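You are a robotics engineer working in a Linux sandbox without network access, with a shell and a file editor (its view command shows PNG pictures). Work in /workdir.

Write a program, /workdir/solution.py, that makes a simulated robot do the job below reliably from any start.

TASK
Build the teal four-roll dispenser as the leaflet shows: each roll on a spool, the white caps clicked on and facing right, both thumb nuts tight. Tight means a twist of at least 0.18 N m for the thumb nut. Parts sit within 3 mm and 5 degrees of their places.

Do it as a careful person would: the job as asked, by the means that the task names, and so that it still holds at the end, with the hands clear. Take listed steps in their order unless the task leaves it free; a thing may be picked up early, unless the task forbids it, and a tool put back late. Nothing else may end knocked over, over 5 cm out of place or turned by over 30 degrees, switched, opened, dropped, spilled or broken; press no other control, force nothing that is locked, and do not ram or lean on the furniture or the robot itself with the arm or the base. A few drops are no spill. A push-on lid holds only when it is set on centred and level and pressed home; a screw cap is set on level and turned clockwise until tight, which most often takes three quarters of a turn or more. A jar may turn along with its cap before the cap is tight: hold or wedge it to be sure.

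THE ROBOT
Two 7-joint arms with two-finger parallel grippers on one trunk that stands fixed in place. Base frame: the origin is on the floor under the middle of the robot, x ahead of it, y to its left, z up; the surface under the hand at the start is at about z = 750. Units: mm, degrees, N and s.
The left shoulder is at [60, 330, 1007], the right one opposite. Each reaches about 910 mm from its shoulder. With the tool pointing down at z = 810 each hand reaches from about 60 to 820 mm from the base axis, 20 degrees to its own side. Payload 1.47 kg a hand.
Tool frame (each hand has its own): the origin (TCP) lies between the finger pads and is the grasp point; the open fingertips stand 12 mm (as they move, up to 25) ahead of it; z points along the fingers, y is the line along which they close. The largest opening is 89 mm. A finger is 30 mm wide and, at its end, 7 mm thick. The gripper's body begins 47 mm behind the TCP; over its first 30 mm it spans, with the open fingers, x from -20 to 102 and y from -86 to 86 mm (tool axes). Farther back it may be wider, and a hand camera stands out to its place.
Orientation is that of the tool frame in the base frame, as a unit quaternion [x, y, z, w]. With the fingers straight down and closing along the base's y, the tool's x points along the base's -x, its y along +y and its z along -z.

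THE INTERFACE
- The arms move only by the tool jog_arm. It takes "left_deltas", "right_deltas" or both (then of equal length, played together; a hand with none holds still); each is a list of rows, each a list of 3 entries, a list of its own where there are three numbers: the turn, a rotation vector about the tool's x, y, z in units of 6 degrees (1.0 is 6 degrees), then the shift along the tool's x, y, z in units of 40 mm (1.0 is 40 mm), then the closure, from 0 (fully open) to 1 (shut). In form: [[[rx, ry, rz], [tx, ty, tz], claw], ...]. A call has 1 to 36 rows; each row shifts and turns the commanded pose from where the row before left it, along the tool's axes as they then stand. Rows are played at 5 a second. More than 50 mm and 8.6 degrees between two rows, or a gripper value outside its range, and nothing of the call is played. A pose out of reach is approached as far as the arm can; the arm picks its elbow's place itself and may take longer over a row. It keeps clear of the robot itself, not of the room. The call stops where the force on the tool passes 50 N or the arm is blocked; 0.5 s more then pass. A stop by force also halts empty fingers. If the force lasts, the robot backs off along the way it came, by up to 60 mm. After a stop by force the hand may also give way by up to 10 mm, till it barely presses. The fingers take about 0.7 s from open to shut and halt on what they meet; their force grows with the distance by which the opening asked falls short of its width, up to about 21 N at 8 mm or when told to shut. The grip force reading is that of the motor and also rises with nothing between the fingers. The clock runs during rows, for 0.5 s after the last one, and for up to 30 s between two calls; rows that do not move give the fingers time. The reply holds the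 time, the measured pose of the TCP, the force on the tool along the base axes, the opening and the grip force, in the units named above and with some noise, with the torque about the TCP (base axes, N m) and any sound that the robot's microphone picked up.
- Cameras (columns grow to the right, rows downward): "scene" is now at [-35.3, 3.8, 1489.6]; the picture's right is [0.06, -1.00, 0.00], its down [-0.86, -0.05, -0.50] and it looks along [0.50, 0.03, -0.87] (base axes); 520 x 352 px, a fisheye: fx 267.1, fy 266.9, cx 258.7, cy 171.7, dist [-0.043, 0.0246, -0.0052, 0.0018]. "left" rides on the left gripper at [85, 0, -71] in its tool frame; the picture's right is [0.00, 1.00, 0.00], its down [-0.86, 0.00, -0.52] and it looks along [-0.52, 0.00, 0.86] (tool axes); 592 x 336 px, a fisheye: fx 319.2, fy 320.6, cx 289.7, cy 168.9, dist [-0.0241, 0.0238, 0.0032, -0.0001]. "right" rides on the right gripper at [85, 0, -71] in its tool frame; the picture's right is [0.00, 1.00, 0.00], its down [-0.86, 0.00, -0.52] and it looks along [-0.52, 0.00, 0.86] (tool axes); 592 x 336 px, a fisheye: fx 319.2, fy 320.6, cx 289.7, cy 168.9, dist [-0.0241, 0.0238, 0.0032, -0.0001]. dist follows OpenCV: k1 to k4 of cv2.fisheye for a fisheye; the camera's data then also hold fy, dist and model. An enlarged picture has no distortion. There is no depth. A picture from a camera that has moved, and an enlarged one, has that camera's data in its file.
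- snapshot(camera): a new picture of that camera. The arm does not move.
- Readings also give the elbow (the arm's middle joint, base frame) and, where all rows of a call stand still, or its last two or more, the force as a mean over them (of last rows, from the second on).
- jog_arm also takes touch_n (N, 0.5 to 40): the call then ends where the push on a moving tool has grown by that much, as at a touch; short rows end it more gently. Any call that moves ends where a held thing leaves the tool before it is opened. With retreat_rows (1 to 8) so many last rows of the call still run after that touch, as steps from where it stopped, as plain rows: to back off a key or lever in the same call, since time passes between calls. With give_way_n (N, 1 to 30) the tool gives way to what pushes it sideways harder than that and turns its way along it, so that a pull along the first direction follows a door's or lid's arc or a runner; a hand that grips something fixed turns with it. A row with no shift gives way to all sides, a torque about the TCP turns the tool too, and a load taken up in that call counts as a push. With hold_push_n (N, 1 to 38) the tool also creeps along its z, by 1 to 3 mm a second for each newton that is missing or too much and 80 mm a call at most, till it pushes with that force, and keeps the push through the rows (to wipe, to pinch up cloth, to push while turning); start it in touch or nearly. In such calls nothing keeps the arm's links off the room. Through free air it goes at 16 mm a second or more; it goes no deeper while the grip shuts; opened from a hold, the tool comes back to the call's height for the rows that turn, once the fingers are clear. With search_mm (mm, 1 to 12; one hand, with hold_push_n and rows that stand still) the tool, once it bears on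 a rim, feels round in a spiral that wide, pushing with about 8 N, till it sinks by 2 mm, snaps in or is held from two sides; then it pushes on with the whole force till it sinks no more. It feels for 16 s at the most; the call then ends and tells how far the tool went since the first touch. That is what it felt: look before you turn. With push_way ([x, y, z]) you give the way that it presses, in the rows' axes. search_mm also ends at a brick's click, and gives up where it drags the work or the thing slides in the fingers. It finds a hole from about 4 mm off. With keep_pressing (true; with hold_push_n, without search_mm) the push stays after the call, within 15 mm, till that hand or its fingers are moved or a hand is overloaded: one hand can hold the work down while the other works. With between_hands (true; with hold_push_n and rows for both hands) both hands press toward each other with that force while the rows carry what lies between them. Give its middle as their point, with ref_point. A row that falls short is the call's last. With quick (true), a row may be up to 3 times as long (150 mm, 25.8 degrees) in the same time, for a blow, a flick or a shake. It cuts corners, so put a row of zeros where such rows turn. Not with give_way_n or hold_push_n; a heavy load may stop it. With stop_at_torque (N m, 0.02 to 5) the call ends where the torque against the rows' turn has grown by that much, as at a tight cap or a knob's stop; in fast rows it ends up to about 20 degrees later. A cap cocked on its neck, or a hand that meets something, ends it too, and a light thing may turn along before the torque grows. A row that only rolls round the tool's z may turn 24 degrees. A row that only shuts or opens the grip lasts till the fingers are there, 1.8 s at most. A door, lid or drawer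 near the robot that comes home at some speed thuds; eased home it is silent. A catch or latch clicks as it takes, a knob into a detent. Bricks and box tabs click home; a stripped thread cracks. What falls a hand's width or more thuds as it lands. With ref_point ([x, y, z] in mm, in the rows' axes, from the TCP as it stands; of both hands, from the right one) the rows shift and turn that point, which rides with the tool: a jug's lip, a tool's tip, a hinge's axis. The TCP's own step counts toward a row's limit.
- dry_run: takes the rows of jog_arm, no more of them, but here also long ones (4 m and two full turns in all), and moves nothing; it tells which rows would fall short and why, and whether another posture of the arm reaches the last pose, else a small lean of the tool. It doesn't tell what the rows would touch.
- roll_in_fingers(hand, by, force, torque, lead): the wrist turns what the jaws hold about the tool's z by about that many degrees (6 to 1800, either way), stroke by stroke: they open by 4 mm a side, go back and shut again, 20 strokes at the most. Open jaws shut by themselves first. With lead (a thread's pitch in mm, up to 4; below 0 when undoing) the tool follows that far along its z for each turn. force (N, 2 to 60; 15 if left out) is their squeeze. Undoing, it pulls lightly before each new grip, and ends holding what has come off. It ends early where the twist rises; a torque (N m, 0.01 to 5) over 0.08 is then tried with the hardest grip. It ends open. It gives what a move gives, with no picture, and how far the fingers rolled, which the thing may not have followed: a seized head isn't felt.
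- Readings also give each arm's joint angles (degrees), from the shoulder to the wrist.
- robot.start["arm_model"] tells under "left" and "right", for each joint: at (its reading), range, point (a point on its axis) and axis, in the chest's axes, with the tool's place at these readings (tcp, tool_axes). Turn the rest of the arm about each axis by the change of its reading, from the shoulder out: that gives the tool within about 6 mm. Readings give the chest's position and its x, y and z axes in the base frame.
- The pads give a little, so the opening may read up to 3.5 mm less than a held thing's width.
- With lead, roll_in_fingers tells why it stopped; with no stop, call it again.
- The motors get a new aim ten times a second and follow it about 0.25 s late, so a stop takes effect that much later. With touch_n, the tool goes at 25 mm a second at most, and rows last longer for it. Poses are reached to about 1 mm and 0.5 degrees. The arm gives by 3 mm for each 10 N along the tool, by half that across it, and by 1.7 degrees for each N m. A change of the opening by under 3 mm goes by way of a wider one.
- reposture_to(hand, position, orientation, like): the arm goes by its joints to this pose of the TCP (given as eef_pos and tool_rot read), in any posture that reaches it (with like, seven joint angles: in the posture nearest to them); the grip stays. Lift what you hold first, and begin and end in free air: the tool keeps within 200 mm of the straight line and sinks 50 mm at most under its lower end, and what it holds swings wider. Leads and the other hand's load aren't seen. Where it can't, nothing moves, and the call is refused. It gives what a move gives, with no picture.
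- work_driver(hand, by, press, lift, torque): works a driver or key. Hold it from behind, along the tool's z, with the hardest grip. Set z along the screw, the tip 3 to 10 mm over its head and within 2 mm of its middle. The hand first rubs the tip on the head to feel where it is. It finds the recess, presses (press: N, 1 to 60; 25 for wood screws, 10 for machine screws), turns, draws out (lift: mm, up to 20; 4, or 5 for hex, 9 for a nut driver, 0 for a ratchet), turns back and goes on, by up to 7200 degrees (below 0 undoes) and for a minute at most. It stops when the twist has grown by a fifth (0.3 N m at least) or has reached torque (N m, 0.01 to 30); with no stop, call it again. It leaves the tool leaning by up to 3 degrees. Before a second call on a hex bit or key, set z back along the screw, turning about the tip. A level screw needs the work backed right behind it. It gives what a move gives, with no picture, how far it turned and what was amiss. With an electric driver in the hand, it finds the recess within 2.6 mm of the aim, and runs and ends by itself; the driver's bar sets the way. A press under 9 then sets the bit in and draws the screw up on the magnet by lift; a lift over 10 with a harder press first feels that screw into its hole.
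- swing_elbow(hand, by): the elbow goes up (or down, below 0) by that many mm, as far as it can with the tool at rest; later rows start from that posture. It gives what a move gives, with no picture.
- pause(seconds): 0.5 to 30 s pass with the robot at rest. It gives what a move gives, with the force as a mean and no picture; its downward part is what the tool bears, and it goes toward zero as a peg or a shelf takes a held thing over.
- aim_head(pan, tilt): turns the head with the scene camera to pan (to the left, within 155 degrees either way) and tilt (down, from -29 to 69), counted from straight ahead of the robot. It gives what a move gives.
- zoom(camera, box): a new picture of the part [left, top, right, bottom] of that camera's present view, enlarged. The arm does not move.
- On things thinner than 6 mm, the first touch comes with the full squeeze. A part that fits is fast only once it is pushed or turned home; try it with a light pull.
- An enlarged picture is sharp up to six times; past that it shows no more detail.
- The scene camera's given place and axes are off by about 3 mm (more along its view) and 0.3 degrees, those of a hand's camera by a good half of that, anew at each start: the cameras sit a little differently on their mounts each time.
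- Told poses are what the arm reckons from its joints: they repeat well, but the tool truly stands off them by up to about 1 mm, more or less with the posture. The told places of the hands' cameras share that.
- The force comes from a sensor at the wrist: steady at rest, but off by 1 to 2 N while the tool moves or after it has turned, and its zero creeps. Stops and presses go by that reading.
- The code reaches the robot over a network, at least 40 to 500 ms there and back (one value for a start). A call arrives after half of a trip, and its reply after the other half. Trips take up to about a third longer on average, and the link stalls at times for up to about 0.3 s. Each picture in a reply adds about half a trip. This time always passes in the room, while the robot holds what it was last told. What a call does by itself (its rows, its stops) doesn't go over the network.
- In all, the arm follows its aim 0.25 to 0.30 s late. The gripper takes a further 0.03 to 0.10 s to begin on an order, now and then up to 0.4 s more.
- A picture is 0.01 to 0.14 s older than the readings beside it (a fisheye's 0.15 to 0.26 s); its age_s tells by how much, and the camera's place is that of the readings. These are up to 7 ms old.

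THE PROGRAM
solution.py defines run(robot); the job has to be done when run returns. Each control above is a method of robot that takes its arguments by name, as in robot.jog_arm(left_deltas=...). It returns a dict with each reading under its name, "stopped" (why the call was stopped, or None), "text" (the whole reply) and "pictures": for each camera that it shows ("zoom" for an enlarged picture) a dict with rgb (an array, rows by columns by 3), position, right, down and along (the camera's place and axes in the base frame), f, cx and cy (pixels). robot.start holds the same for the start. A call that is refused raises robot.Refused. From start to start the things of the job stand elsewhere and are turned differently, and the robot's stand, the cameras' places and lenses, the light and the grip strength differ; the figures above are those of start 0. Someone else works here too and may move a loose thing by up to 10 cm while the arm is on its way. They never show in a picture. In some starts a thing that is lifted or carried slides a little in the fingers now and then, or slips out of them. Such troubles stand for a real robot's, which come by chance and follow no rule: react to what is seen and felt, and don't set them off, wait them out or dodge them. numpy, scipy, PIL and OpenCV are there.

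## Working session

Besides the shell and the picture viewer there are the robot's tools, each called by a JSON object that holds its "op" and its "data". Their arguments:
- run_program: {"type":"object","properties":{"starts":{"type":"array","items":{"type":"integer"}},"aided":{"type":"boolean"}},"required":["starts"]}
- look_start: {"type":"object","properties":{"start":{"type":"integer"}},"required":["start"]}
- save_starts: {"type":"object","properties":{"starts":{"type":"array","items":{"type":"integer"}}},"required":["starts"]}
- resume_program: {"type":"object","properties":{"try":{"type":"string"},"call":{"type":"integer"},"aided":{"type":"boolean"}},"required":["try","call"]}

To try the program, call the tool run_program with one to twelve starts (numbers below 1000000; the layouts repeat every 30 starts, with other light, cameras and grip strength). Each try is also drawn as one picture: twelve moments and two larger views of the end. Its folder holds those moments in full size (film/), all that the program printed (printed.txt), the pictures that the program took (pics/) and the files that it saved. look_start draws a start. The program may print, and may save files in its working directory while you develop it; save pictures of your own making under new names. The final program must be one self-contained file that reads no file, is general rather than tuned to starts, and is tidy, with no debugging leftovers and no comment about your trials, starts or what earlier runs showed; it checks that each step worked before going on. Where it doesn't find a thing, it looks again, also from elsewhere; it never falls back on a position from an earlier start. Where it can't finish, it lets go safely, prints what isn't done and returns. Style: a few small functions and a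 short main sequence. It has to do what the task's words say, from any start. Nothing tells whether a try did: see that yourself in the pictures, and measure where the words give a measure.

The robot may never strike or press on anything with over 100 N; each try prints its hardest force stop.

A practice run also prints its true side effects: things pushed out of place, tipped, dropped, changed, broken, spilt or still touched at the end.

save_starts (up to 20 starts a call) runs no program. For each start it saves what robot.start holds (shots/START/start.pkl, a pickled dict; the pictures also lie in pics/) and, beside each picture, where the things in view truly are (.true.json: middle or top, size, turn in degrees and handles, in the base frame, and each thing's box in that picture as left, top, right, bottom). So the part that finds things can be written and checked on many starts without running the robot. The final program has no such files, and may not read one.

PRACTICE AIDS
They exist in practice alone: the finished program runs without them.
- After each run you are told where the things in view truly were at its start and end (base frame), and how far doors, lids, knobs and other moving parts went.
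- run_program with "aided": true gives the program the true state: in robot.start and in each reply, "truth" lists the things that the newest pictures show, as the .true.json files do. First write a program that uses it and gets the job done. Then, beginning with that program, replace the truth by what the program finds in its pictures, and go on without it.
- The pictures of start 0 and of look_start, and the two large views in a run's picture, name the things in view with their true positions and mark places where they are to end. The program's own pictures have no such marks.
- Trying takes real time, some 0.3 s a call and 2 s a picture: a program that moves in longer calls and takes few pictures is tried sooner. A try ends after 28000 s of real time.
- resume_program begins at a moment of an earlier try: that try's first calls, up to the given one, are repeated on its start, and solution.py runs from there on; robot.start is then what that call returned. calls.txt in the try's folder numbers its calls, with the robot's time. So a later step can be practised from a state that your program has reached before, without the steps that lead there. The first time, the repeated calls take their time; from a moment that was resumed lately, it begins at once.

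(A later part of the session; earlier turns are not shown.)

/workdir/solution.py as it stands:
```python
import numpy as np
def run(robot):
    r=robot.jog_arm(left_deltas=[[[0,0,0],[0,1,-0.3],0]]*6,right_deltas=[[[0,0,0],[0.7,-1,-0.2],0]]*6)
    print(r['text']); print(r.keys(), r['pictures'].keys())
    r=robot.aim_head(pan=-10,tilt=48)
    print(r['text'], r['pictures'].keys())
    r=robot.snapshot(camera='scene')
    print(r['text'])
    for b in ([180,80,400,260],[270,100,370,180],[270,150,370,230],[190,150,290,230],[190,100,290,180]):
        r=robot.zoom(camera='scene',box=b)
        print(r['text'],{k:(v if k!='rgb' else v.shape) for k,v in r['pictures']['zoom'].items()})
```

View /workdir/runs/005_start0/film.png

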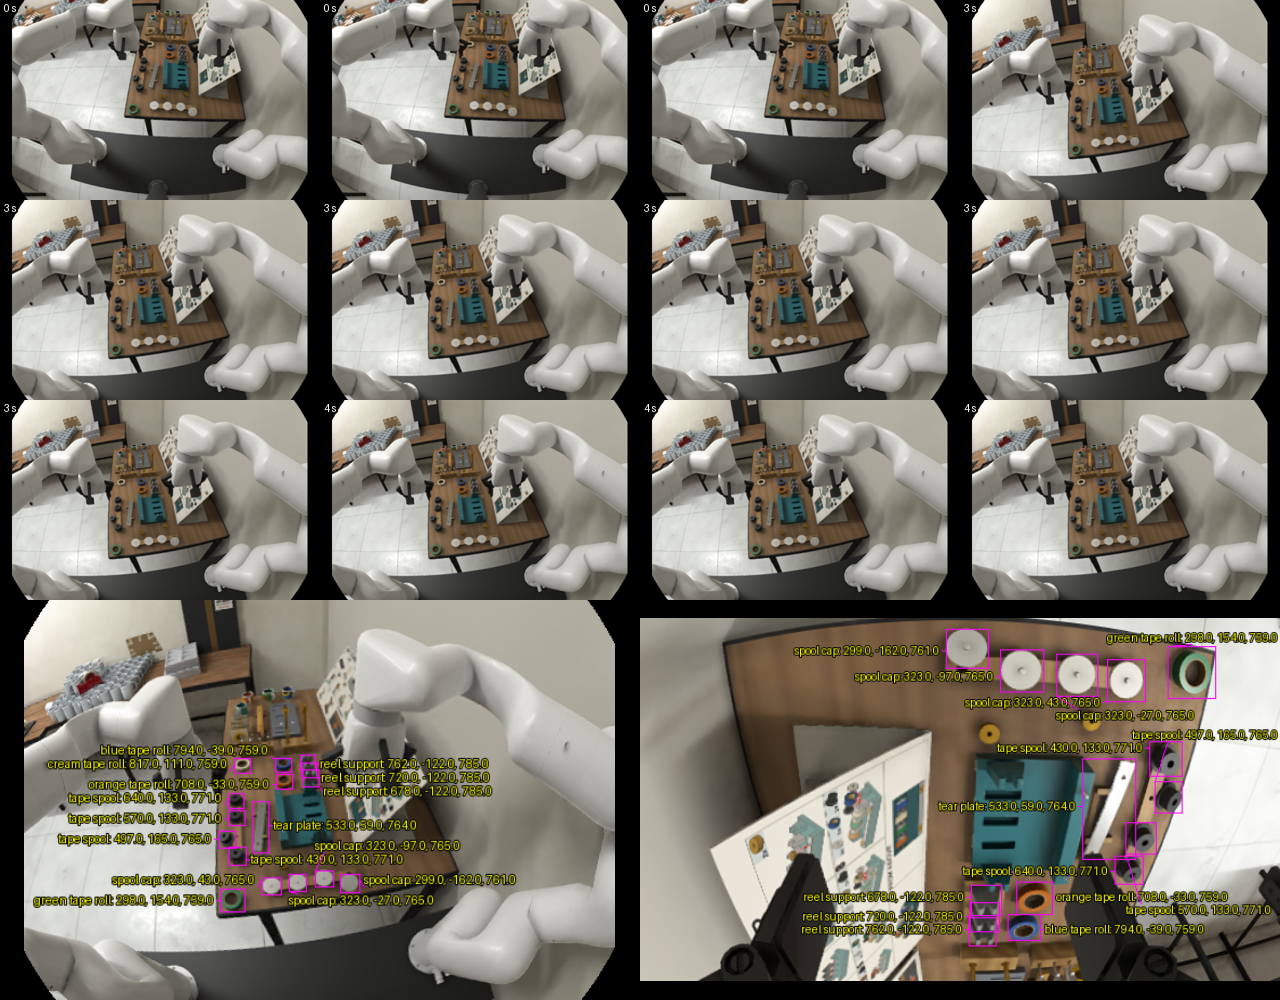

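View /workdir/runs/005_start0/pics/004_zoom.png

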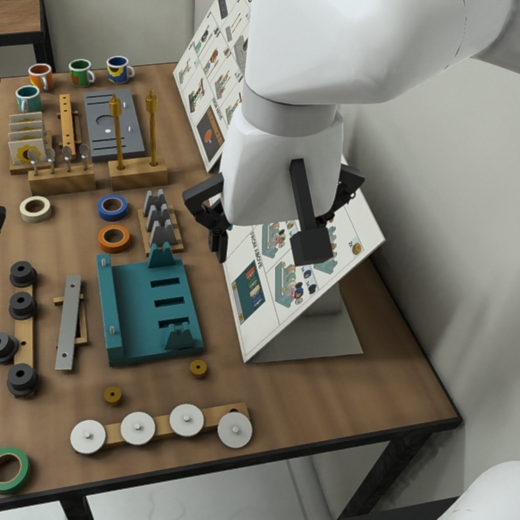

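View /workdir/runs/005_start0/pics/007_zoom.png

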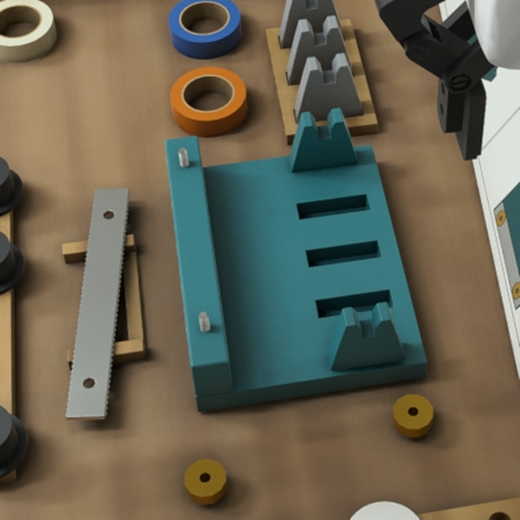

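View /workdir/runs/005_start0/pics/008_zoom.png

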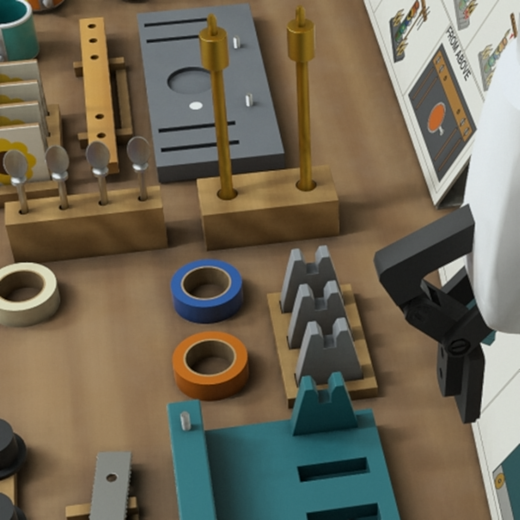

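```bash
cd /workdir; cat > dev/lib0.py <<'E'
import numpy as np
from scipy.spatial.transform import Rotation as Rot, Slerp
DOWN=Rot.from_quat([0,1,0,0])
def rz(a): return Rot.from_euler('z',a,degrees=True)
def ry(a): return Rot.from_euler('y',a,degrees=True)
def rx(a): return Rot.from_euler('x',a,degrees=True)
class Arm:
    def __init__(s,robot,side):
        s.robot,s.side=robot,side; s.take(robot.start); s.cp,s.cr=s.p,s.r; s.claw=0
    def take(s,r):
        s.last=r; s.p=np.array(r[s.side+'_eef_pos']); s.r=Rot.from_quat(r[s.side+'_tool_rot']); return r
    def rows(s,p,r,claw,step=40,turn=8):
        p=np.array(p,float)
        n=int(max(1,np.ceil(np.linalg.norm(p-s.cp)/step),np.ceil(np.degrees((s.cr.inv()*r).magnitude())/turn)))
        sl=Slerp([0,1],Rot.concatenate([s.cr,r])); p0=s.cp; out=[]
        for i in range(1,n+1):
            q=p0+(p-p0)*i/n; rr=sl(i/n)
            out.append([((s.cr.inv()*rr).as_rotvec(degrees=True)/6).tolist(),(s.cr.inv().apply(q-s.cp)/40).tolist(),claw])
            s.cp,s.cr=q,rr
        return out
    def go(s,p=None,r=None,w=None,step=40,**kw):
        if w is not None: s.claw=float(np.clip(1-w/89,0,1))
        rows=s.rows(s.cp if p is None else p,s.cr if r is None else r,s.claw,step)
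        for i in range(0,len(rows),36):
            rep=s.take(s.robot.jog_arm(**{s.side+'_deltas':rows[i:i+36]},**kw))
            if rep['stopped']:
                print('STOP',rep['stopped']); s.cp,s.cr=s.p,s.r; break
        print(s.side,'at',s.p,'err',(s.p-s.cp).round(1),round(np.degrees((s.r.inv()*s.cr).magnitude()),2),'J',rep[s.side+'_joint angles'],'E',rep[s.side+'_elbow'],'F',rep[s.side+'_force'],'w',rep[s.side+'_grip_width'])
        return rep
E
cat dev/lib0.py > solution.py; cat >> solution.py <<'E'
def run(robot):
    L=Arm(robot,'left'); R=Arm(robot,'right')
    robot.zoom(camera='right',box=[40,90,270,336])
    L.go([520,20,1000],rx(-15)*rz(-90)*DOWN)
    robot.snapshot(camera='left')
    robot.zoom(camera='left',box=[150,30,450,330])
    for b in ([170,90,300,220],[290,90,420,220],[170,190,300,320],[290,190,420,320]):
        robot.zoom(camera='left',box=b)
    robot.snapshot(camera='scene')
E
```

```text
(no output)
```

{"op": "run_program", "data": {"starts": [0], "aided": true}}

```text
start 0: the program ran to its end; ended at 5 s after 9 calls; force stops 0; side effects: none; picture: runs/006_start0/film.png
truly, at the start (base frame, mm): reel support middle [762.0, -122.0, 785.0], turned 180.0 degrees; reel support middle [720.0, -122.0, 785.0], turned 180.0 degrees; reel support middle [678.0, -122.0, 785.0], turned 180.0 degrees; tape spool middle [640.0, 133.0, 771.0], turned 180.0 degrees; orange tape roll middle [708.0, -33.0, 759.0], turned 180.0 degrees; tape spool middle [570.0, 133.0, 771.0], turned -180.0 degrees; green tape roll middle [298.0, 154.0, 759.0], turned -84.0 degrees; tape spool middle [497.0, 165.0, 765.0], turned 69.0 degrees; cream tape roll middle [817.0, 111.0, 759.0], turned -124.0 degrees; tape spool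 middle [430.0, 133.0, 771.0], turned -180.0 degrees; blue tape roll middle [794.0, -39.0, 759.0], turned -103.0 degrees; tear plate middle [533.0, 59.0, 764.0], turned 172.0 degrees; spool cap middle [323.0, 43.0, 765.0], turned -180.0 degrees; spool cap middle [323.0, -27.0, 765.0], turned 180.0 degrees; spool cap middle [323.0, -97.0, 765.0], turned 180.0 degrees; spool cap middle [299.0, -162.0, 761.0], turned -174.0 degrees
truly, at the end (base frame, mm): reel support middle [762.0, -122.0, 785.0], turned 180.0 degrees; reel support middle [720.0, -122.0, 785.0], turned 180.0 degrees; reel support middle [678.0, -122.0, 785.0], turned 180.0 degrees; tape spool middle [640.0, 133.0, 771.0], turned 180.0 degrees; orange tape roll middle [708.0, -33.0, 759.0], turned 180.0 degrees; tape spool middle [570.0, 133.0, 771.0], turned -180.0 degrees; green tape roll middle [298.0, 154.0, 759.0], turned -84.0 degrees; tape spool middle [497.0, 165.0, 765.0], turned 69.0 degrees; cream tape roll middle [817.0, 111.0, 759.0], turned -124.0 degrees; tape spool middle [430.0, 133.0, 771.0], turned -180.0 degrees; blue tape roll middle [794.0, -39.0, 759.0], turned -103.0 degrees; tear plate middle [533.0, 59.0, 764.0], turned 172.0 degrees; spool cap middle [323.0, 43.0, 765.0], turned -180.0 degrees; spool cap middle [323.0, -27.0, 765.0], turned 180.0 degrees; spool cap middle [323.0, -97.0, 765.0], turned 180.0 degrees; spool cap middle [299.0, -162.0, 761.0], turned -174.0 degrees
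left at [ 504.5   44.1 1002.6] err [-15.5  24.1   2.6] 17.01 J [155.0, -94.7, -52.7, 102.3, -85.3, 114.4, -175.4] E [344.9, 416.1, 1014.1] F [-2.7, -0.1, -0.7] w 88.9
```

View /workdir/runs/006_start0/film.png

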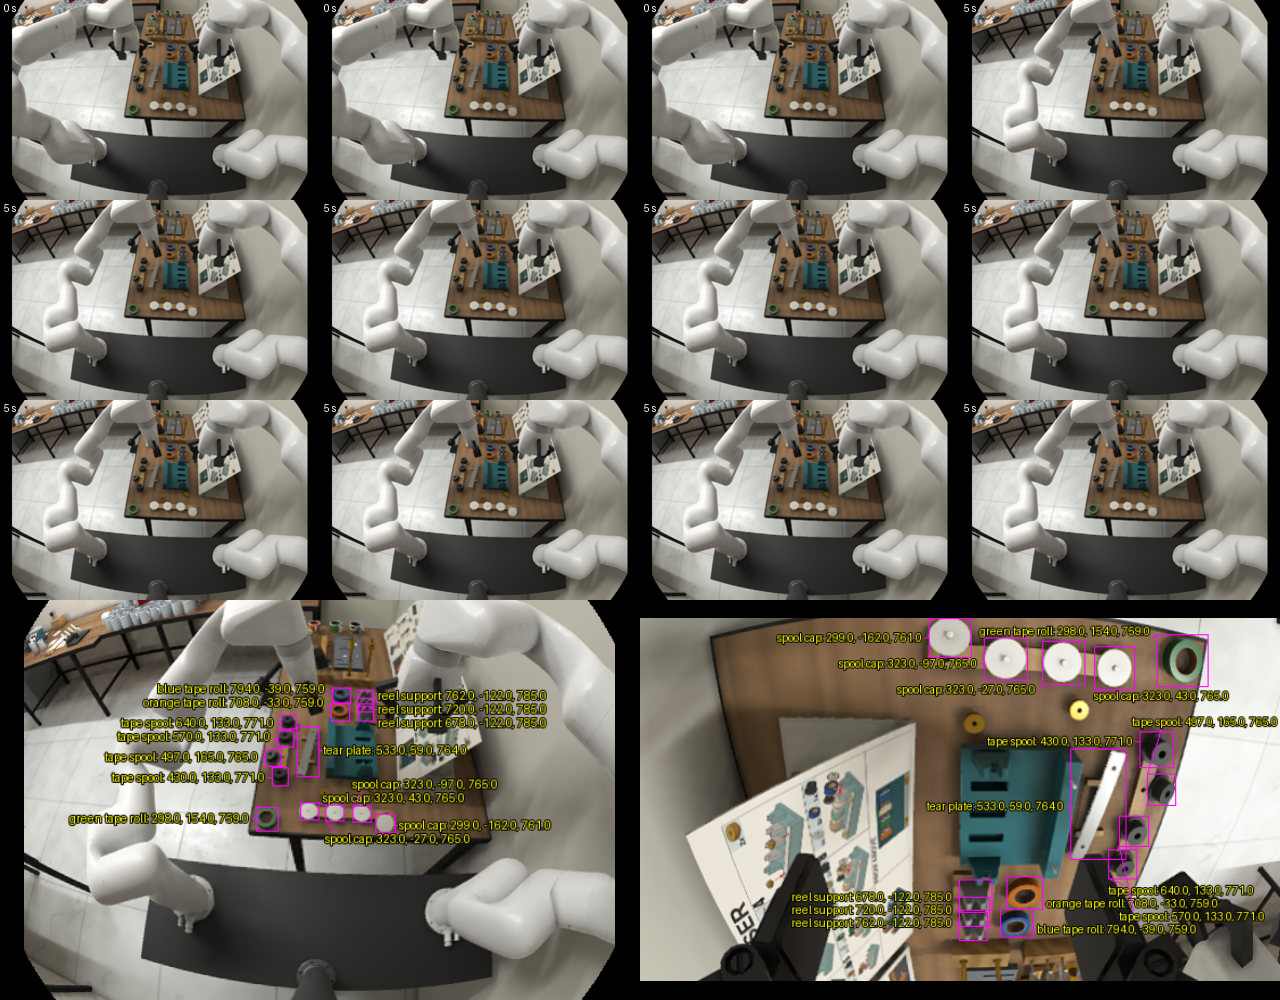

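View /workdir/runs/006_start0/pics/004_zoom.png

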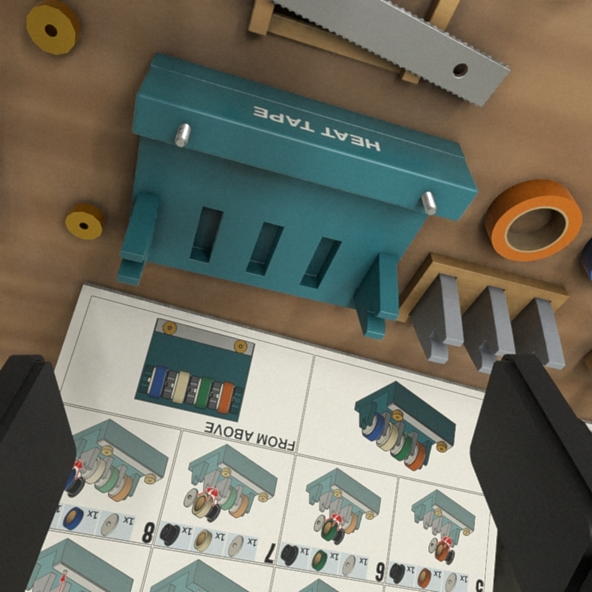

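```bash
cd /workdir; cat dev/lib0.py > solution.py; cat >> solution.py <<'E'
def run(robot):
    L=Arm(robot,'left'); R=Arm(robot,'right')
    for a in (90,180,270): L.go([500,150,1020],rz(a)*DOWN)
    L.go([540,-20,1000],rx(-45)*rz(270)*DOWN)
    robot.snapshot(camera='left')
    robot.zoom(camera='left',box=[150,0,450,300])
    for y in (10,90,170):
      for x in (150,240,330):
        robot.zoom(camera='left',box=[x,y,x+110,y+110])
E
```

```text
(no output)
```

{"op": "run_program", "data": {"starts": [0], "aided": true}}

```text
start 0: the program ran to its end; ended at 14 s after 15 calls; force stops 0; side effects: none; picture: runs/007_start0/film.png
truly, at the start (base frame, mm): reel support middle [762.0, -122.0, 785.0], turned 180.0 degrees; reel support middle [720.0, -122.0, 785.0], turned 180.0 degrees; reel support middle [678.0, -122.0, 785.0], turned 180.0 degrees; tape spool middle [640.0, 133.0, 771.0], turned 180.0 degrees; orange tape roll middle [708.0, -33.0, 759.0], turned 180.0 degrees; tape spool middle [570.0, 133.0, 771.0], turned -180.0 degrees; green tape roll middle [298.0, 154.0, 759.0], turned -84.0 degrees; tape spool middle [497.0, 165.0, 765.0], turned 69.0 degrees; cream tape roll middle [817.0, 111.0, 759.0], turned -124.0 degrees; tape spool middle [430.0, 133.0, 771.0], turned -180.0 degrees; blue tape roll middle [794.0, -39.0, 759.0], turned -103.0 degrees; tear plate middle [533.0, 59.0, 764.0], turned 172.0 degrees; spool cap middle [323.0, 43.0, 765.0], turned -180.0 degrees; spool cap middle [323.0, -27.0, 765.0], turned 180.0 degrees; spool cap middle [323.0, -97.0, 765.0], turned 180.0 degrees; spool cap middle [299.0, -162.0, 761.0], turned -174.0 degrees
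truly, at the end (base frame, mm): reel support middle [762.0, -122.0, 785.0], turned 180.0 degrees; reel support middle [720.0, -122.0, 785.0], turned 180.0 degrees; reel support middle [678.0, -122.0, 785.0], turned 180.0 degrees; tape spool middle [640.0, 133.0, 771.0], turned 180.0 degrees; orange tape roll middle [708.0, -33.0, 759.0], turned 180.0 degrees; tape spool middle [570.0, 133.0, 771.0], turned -180.0 degrees; green tape roll middle [298.0, 154.0, 759.0], turned -84.0 degrees; tape spool middle [497.0, 165.0, 765.0], turned 69.0 degrees; cream tape roll middle [817.0, 111.0, 759.0], turned -124.0 degrees; tape spool middle [430.0, 133.0, 771.0], turned -180.0 degrees; blue tape roll middle [794.0, -39.0, 759.0], turned -103.0 degrees; tear plate middle [533.0, 59.0, 764.0], turned 172.0 degrees; spool cap middle [323.0, 43.0, 765.0], turned -180.0 degrees; spool cap middle [323.0, -27.0, 765.0], turned 180.0 degrees; spool cap middle [323.0, -97.0, 765.0], turned 180.0 degrees; spool cap middle [299.0, -162.0, 761.0], turned -174.0 degrees
left at [ 500.7  149.8 1019.5] err [ 0.7 -0.2 -0.5] 0.23 J [29.3, -0.3, -7.1, 108.5, 0.0, 71.9, -67.6] E [106.9, 311.1, 1300.1] F [3.4, 0.4, 0.9] w 88.9
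left at [ 500.2  149.5 1019.6] err [ 0.2 -0.5 -0.4] 0.26 J [27.8, -0.5, -5.6, 108.8, 0.0, 71.7, 22.6] E [106.0, 311.2, 1300.0] F [4.7, 0.8, 1.6] w 88.9
left at [ 500.2  149.9 1019.8] err [ 0.2 -0.1 -0.2] 0.27 J [26.4, -0.6, -4.0, 108.9, -0.2, 71.5, 112.3] E [106.1, 311.1, 1300.8] F [3.4, 0.4, 1.0] w 88.9
left at [540.8 -19.5 999.2] err [ 0.8  0.5 -0.8] 0.21 J [23.8, 11.4, 0.3, 108.4, 53.7, 53.1, 83.0] E [160.1, 286.1, 1284.0] F [3.3, 1.1, 0.6] w 88.9
```

```bash
cd /workdir; cat > dev/mont.py <<'E'
import sys
from PIL import Image
# usage: mont.py out cols size rot files...
out,cols,size,rot=sys.argv[1],int(sys.argv[2]),int(sys.argv[3]),int(sys.argv[4]); fs=sys.argv[5:]
from PIL import ImageDraw
ims=[Image.open(f).convert('RGB').rotate(rot,expand=True) for f in fs]
ims=[i.resize((size,int(size*i.height/i.width)),Image.LANCZOS) for i in ims]
h=max(i.height for i in ims); rows=(len(ims)+cols-1)//cols
M=Image.new('RGB',(cols*size,rows*h))
for k,i in enumerate(ims):
    ImageDraw.Draw(i).text((2,2),'/'.join(fs[k].split('/')[-3::2])[:40],fill=(255,0,255))
    M.paste(i,((k%cols)*size,(k//cols)*h))
M.save(out)
E
ls runs/007_start0/pics; python3 dev/mont.py pics/m.png 2 592 180 runs/007_start0/pics/005_left.png runs/007_start0/pics/006_zoom.png
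```

```text
000_left.json
000_left.png
000_right.json
000_right.png
000_scene.json
000_scene.png
007_left.json
007_left.png
008_zoom.json
008_zoom.png
009_zoom.json
009_zoom.png
010_zoom.json
010_zoom.png
011_zoom.json
011_zoom.png
012_zoom.json
012_zoom.png
013_zoom.json
013_zoom.png
014_zoom.json
014_zoom.png
015_zoom.json
015_zoom.png
016_zoom.json
016_zoom.png
017_zoom.json
017_zoom.pngTraceback (most recent call last):
  File "/workdir/dev/mont.py", line 6, in <module>
    ims=[Image.open(f).convert('RGB').rotate(rot,expand=True) for f in fs]
         ~~~~~~~~~~^^^
    fp = builtins.open(filename, "rb")
FileNotFoundError: [Errno 2] No such file or directory: 'runs/007_start0/pics/005_left.png'
```

View /workdir/pics/m.png

```text
The path /workdir/pics/m.png does not exist. Please provide a valid path.
```

```bash
cd /workdir; python3 dev/mont.py pics/m.png 2 592 180 runs/007_start0/pics/007_left.png runs/007_start0/pics/008_zoom.png;  python3 dev/mont.py pics/m2.png 3 592 180 runs/007_start0/pics/0{17,16,15,14,13,12,11,10,09}_zoom.png
```

```text
(no output)
```

View /workdir/pics/m.png

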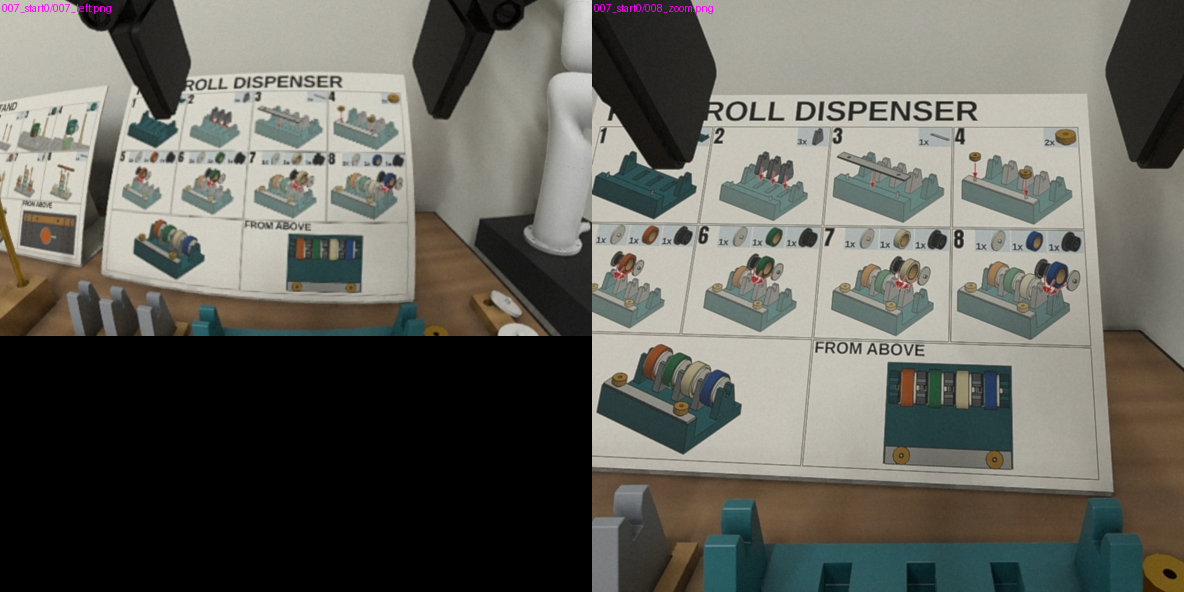

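View /workdir/pics/m2.png

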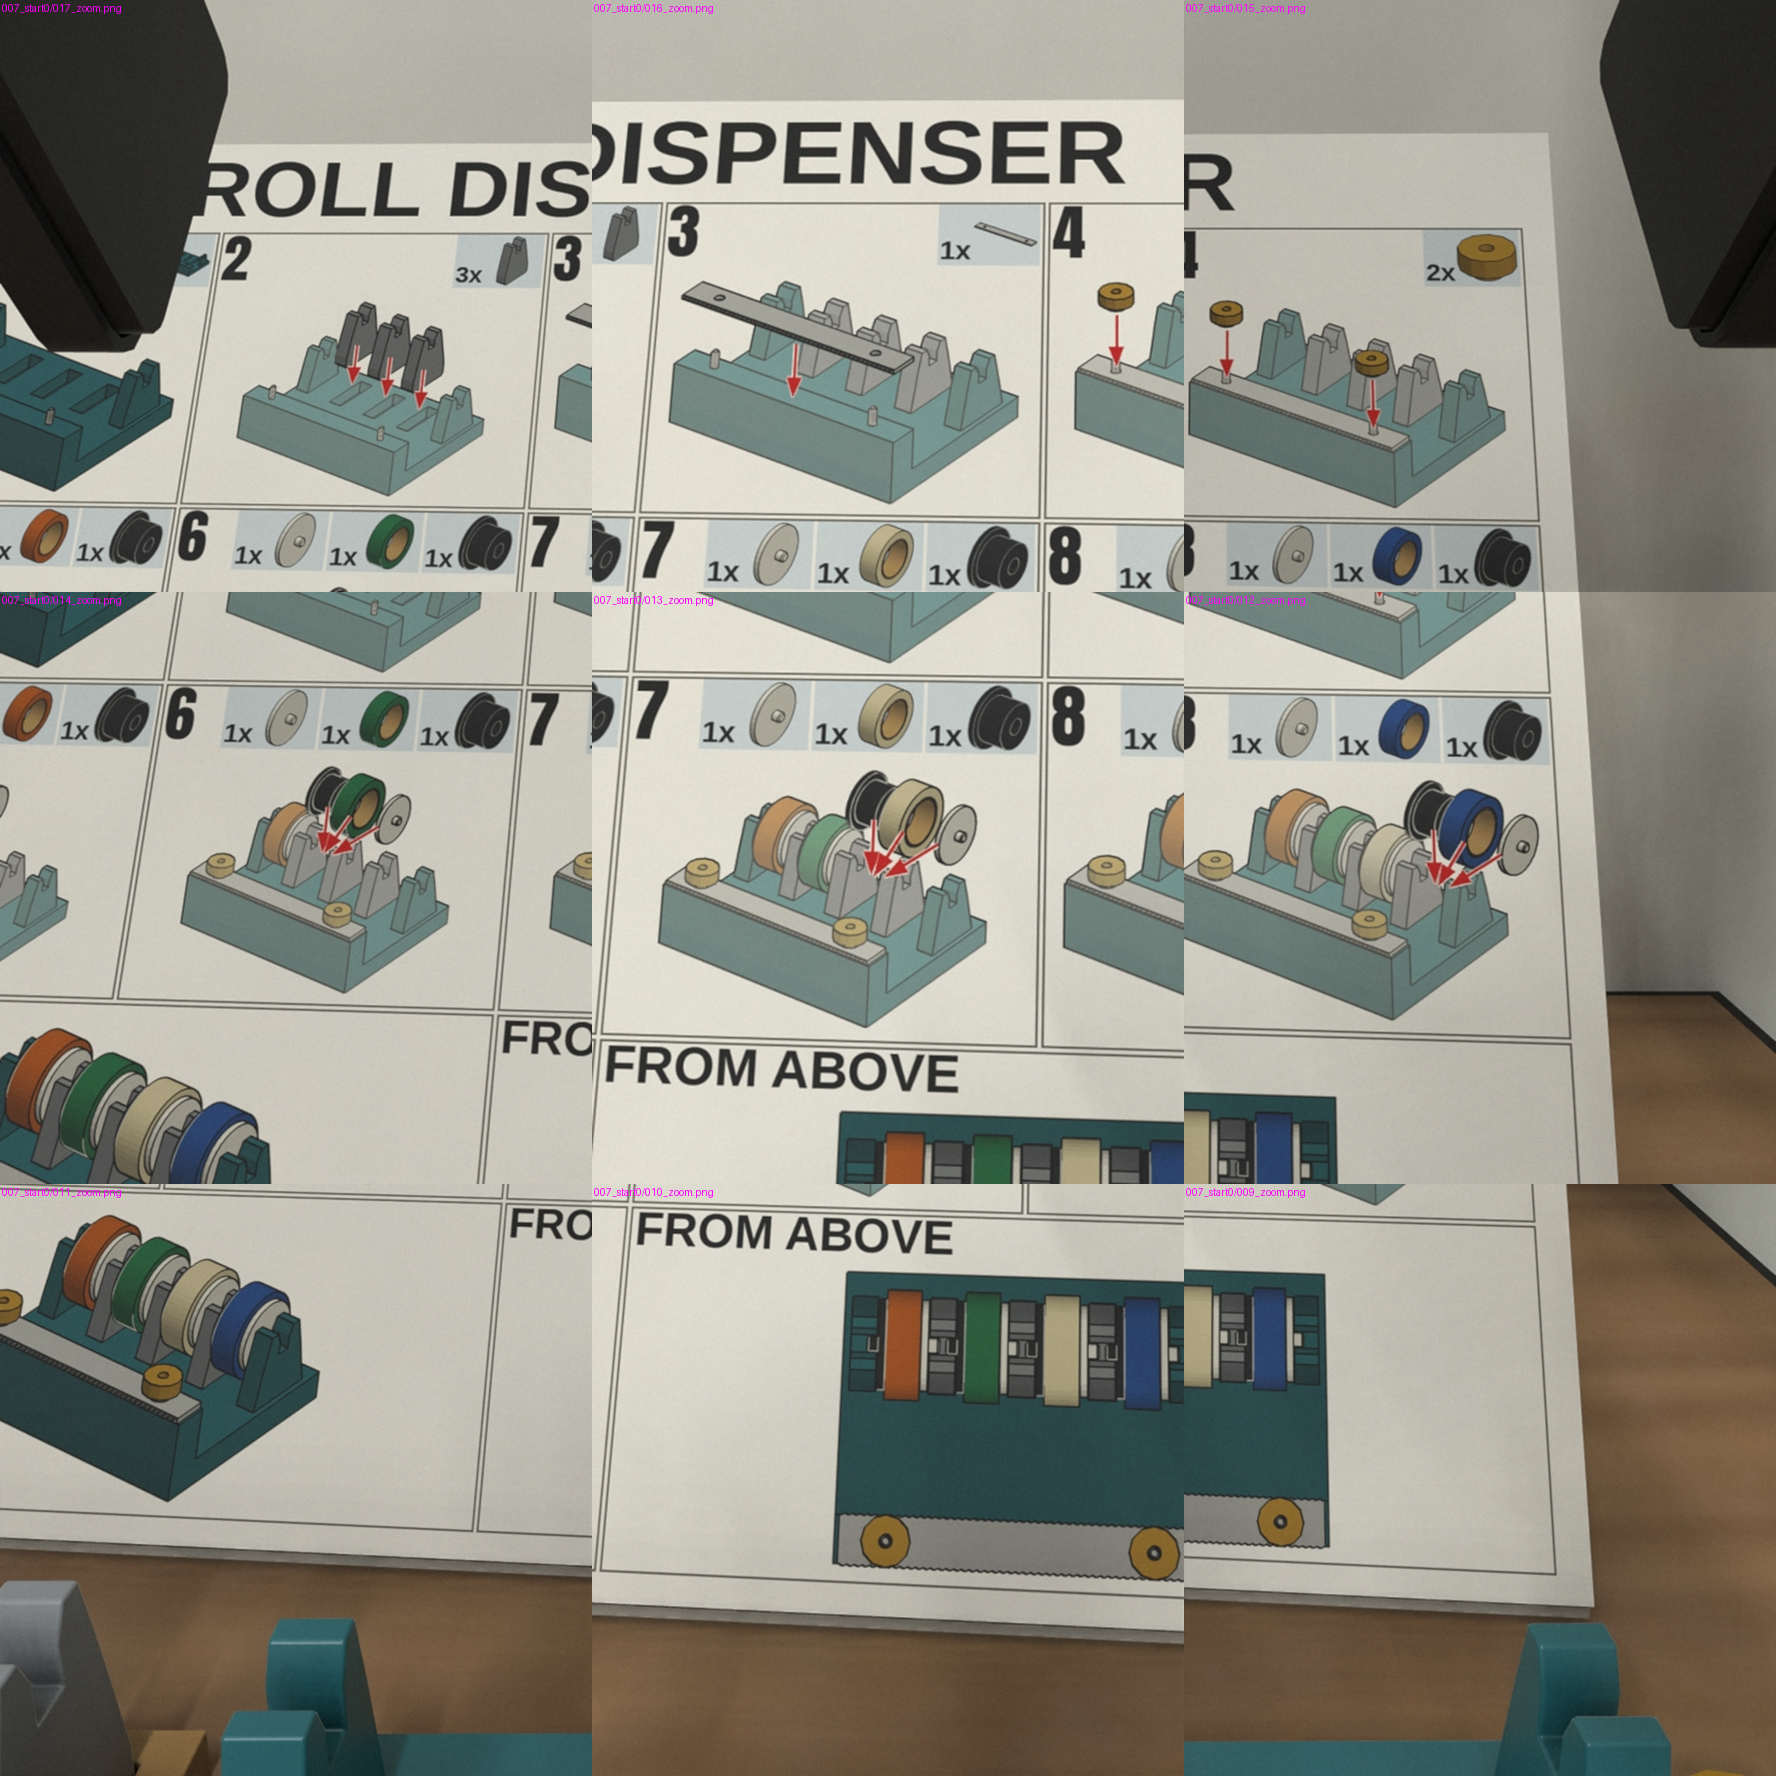

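```bash
cd /workdir; cat > dev/ov.py <<'E'
import pickle,numpy as np,cv2
from PIL import Image
T=[]
for s in range(30):
    d=pickle.load(open(f'shots/{s}/start.pkl','rb'))
    im=d['pictures']['scene']['rgb'][0:260,130:450].copy()
    cv2.putText(im,str(s),(5,20),0,0.7,(255,0,255),2); T.append(im)
    print(s,d['left_eef_pos'],d['right_eef_pos'],d['left_joint angles'],d['right_elbow'],d['head pan, tilt'],d['chest position'],[round(d['pictures'][c]['f']) for c in ('scene','left','right')],d['pictures']['left']['rgb'].shape,d['pictures']['scene']['rgb'].shape)
Image.fromarray(np.vstack([np.hstack(T[i*6:i*6+6]) for i in range(5)])).save('pics/m.png')
E
python3 dev/ov.py
```

```text
0 [436.6, 153.9, 1022.2] [357.4, -159.7, 1098.7] [36.1, -12.2, -10.0, 120.5, -2.2, 71.6, -152.9] [-8.9, -372.1, 1294.0] [3.2, 59.9] [-0.0, 0.0, 1007.0] [267, 319, 319] (336, 592, 3) (352, 520, 3)
1 [370.4, 128.1, 1078.0] [372.7, -118.9, 1094.0] [49.3, -21.7, -13.1, 119.6, -4.9, 81.7, -142.2] [35.0, -376.1, 1300.0] [4.8, 59.3] [-0.0, -0.0, 1007.1] [267, 319, 319] (336, 592, 3) (352, 520, 3)
2 [426.7, 178.7, 1059.3] [428.7, -173.7, 1071.9] [45.4, -17.2, -19.8, 118.2, -5.9, 78.0, -152.3] [49.8, -371.1, 1302.1] [7.1, 60.3] [0.1, 0.0, 1007.1] [267, 319, 319] (336, 592, 3) (352, 520, 3)
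3 [430.3, 170.1, 1029.7] [370.4, -129.3, 1089.2] [74.5, -21.2, -44.0, 121.3, -15.1, 74.9, -143.4] [24.0, -376.0, 1298.8] [-26.0, 40.6] [-0.1, 0.0, 1007.0] [267, 319, 319] (336, 592, 3) (352, 520, 3)
4 [442.5, 135.1, 1022.5] [430.1, -168.4, 1021.3] [53.0, -10.4, -24.0, 117.9, -4.4, 71.6, -149.3] [88.8, -423.9, 1288.1] [-20.2, 39.0] [0.0, -0.1, 1006.9] [267, 319, 319] (336, 592, 3) (352, 520, 3)
5 [416.0, 203.6, 1022.3] [443.1, -132.2, 1014.4] [44.3, -21.1, -21.3, 127.3, -7.9, 72.6, -153.3] [78.2, -348.0, 1304.1] [29.5, 43.2] [0.0, 0.1, 1006.9] [267, 319, 319] (336, 592, 3) (352, 520, 3)
6 [430.2, 171.2, 1023.6] [407.7, -219.0, 1027.8] [37.3, -15.0, -12.7, 122.8, -3.3, 71.8, -153.9] [6.9, -366.0, 1297.9] [20.5, 63.2] [0.0, 0.2, 1006.9] [267, 319, 319] (336, 592, 3) (352, 520, 3)
7 [371.2, 124.2, 1078.7] [427.7, -176.5, 1031.3] [46.7, -20.8, -10.7, 118.9, -3.8, 81.7, -142.8] [47.8, -370.0, 1302.1] [-9.8, 60.4] [0.1, -0.0, 1007.1] [267, 319, 319] (336, 592, 3) (352, 520, 3)
8 [425.7, 182.1, 1082.9] [415.7, -204.4, 1015.1] [75.7, -24.0, -43.0, 114.1, -16.2, 84.2, -143.0] [23.0, -367.0, 1300.0] [-0.2, 58.0] [0.2, 0.0, 1007.0] [267, 319, 319] (336, 592, 3) (352, 520, 3)
9 [453.5, 94.1, 1019.5] [481.0, -330.3, 1040.2] [28.1, -3.7, 2.8, 112.4, 0.2, 71.3, -149.2] [76.0, -197.0, 1272.9] [15.2, 55.7] [-0.1, 0.2, 1006.9] [267, 319, 319] (336, 592, 3) (352, 520, 3)
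10 [413.7, 207.8, 1062.0] [417.5, -200.0, 1050.2] [77.9, -32.1, -45.0, 120.7, -22.3, 83.6, -139.8] [25.0, -369.0, 1300.0] [-13.5, 60.4] [0.1, 0.1, 1007.0] [267, 319, 319] (336, 592, 3) (352, 520, 3)
11 [438.7, 147.2, 1026.5] [425.3, -285.7, 1046.0] [40.1, -11.5, -13.1, 119.0, -2.7, 72.2, -152.0] [13.8, -399.9, 1293.1] [-19.7, 36.0] [0.1, -0.0, 1007.0] [267, 319, 319] (336, 592, 3) (352, 520, 3)
12 [347.7, 180.1, 1108.9] [430.5, -170.5, 1061.9] [61.8, -32.7, -23.8, 120.3, -12.6, 90.1, -138.6] [52.1, -369.0, 1302.1] [16.2, 54.7] [0.1, 0.1, 1007.0] [267, 319, 319] (336, 592, 3) (352, 520, 3)
13 [423.3, 186.4, 1005.6] [428.1, -175.6, 1057.5] [68.3, -22.6, -40.7, 127.1, -15.3, 71.0, -145.1] [47.1, -369.0, 1302.0] [1.2, 51.7] [0.2, -0.0, 1006.9] [267, 319, 319] (336, 592, 3) (352, 520, 3)
14 [452.6, 95.9, 1036.5] [410.4, -270.2, 1020.5] [27.7, -4.3, 3.0, 110.3, 0.2, 74.0, -149.4] [35.0, -472.9, 1267.0] [-43.2, 63.2] [0.1, -0.1, 1007.0] [267, 319, 319] (336, 592, 3) (352, 520, 3)
15 [411.3, 212.8, 1069.4] [423.2, -186.6, 1034.7] [78.2, -33.3, -44.8, 120.0, -22.8, 85.4, -139.5] [34.9, -362.8, 1301.9] [-1.3, 58.7] [-0.1, -0.1, 1006.9] [267, 319, 319] (336, 592, 3) (352, 520, 3)
16 [383.9, 76.8, 1057.3] [399.7, -232.7, 1045.1] [39.8, -13.3, -1.6, 116.0, -0.4, 77.2, -141.7] [16.9, -420.7, 1287.0] [-13.9, 57.9] [-0.1, -0.1, 1007.1] [267, 319, 319] (336, 592, 3) (352, 520, 3)
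17 [437.7, 150.3, 1033.4] [436.1, -154.3, 1071.1] [97.0, -27.1, -59.4, 117.3, -23.7, 78.4, -134.4] [65.9, -366.1, 1302.1] [-10.8, 58.7] [-0.2, 0.1, 1007.3] [267, 319, 319] (336, 592, 3) (352, 520, 3)
18 [433.1, 164.2, 1023.9] [346.0, -183.4, 1109.6] [39.4, -14.0, -13.9, 121.8, -3.5, 71.7, -152.9] [3.1, -426.0, 1282.9] [-3.9, 60.3] [0.0, 0.0, 1007.0] [267, 319, 319] (336, 592, 3) (352, 520, 3)
19 [410.3, 214.4, 1062.0] [443.0, -210.9, 1022.7] [66.9, -28.8, -38.0, 121.8, -17.4, 82.0, -145.0] [47.0, -366.0, 1302.1] [2.5, 50.4] [-0.1, -0.1, 1007.1] [267, 319, 319] (336, 592, 3) (352, 520, 3)
20 [399.8, 232.2, 1109.4] [373.4, -118.3, 1095.9] [90.6, -44.3, -46.9, 114.2, -31.0, 98.1, -131.7] [34.0, -373.8, 1299.9] [16.5, 36.2] [-0.0, -0.1, 1007.0] [267, 319, 319] (336, 592, 3) (352, 520, 3)
21 [358.0, 158.5, 1108.0] [463.7, -224.1, 1007.5] [62.8, -28.6, -24.0, 117.9, -11.2, 88.5, -138.3] [61.0, -354.0, 1303.9] [-3.6, 53.1] [0.0, -0.0, 1006.8] [267, 319, 319] (336, 592, 3) (352, 520, 3)
22 [360.9, 151.5, 1083.8] [359.4, -155.8, 1094.2] [62.5, -27.9, -24.1, 121.5, -11.2, 84.5, -138.1] [-4.0, -373.9, 1294.0] [18.9, 55.5] [-0.2, 0.0, 1007.0] [267, 319, 319] (336, 592, 3) (352, 520, 3)
23 [432.7, 164.7, 1065.7] [415.7, -203.4, 1039.8] [80.7, -22.1, -47.0, 114.7, -16.3, 81.1, -141.4] [22.0, -368.0, 1300.0] [28.2, 42.2] [-0.0, -0.0, 1006.9] [267, 319, 319] (336, 592, 3) (352, 520, 3)
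24 [414.8, 206.4, 1024.1] [362.4, -148.1, 1101.7] [70.4, -28.4, -42.1, 126.7, -19.3, 76.0, -143.2] [2.9, -374.0, 1296.1] [-8.5, 60.3] [0.1, -0.2, 1007.1] [267, 319, 319] (336, 592, 3) (352, 520, 3)
25 [369.5, 130.1, 1084.4] [365.0, -141.0, 1087.3] [49.0, -21.9, -12.9, 118.7, -4.8, 82.7, -142.3] [7.9, -371.0, 1297.0] [5.6, 59.3] [-0.0, 0.1, 1007.0] [267, 319, 319] (336, 592, 3) (352, 520, 3)
26 [495.0, 90.4, 1071.6] [425.9, -266.7, 1004.6] [11.9, 3.7, 17.6, 95.6, -1.1, 80.9, -150.3] [49.0, -467.0, 1270.9] [-8.1, 50.4] [0.1, 0.0, 1007.0] [267, 319, 319] (336, 592, 3) (352, 520, 3)
27 [372.6, 119.7, 1091.7] [409.8, -215.1, 1025.0] [60.8, -21.4, -21.6, 116.0, -7.7, 84.0, -138.7] [10.0, -364.0, 1299.1] [-0.5, 52.7] [0.1, 0.0, 1006.8] [267, 319, 319] (336, 592, 3) (352, 520, 3)
28 [372.4, 121.1, 1075.5] [403.9, -225.3, 1067.9] [60.9, -21.8, -22.0, 119.0, -8.1, 81.5, -138.5] [-2.1, -355.0, 1296.9] [-33.4, 42.3] [0.0, -0.2, 1007.2] [267, 319, 319] (336, 592, 3) (352, 520, 3)
29 [424.5, 182.7, 1026.4] [411.6, -210.7, 1035.9] [39.0, -17.1, -14.9, 124.0, -4.6, 72.6, -154.1] [13.0, -361.9, 1299.0] [32.1, 38.5] [-0.1, 0.0, 1007.0] [267, 319, 319] (336, 592, 3) (352, 520, 3)
```

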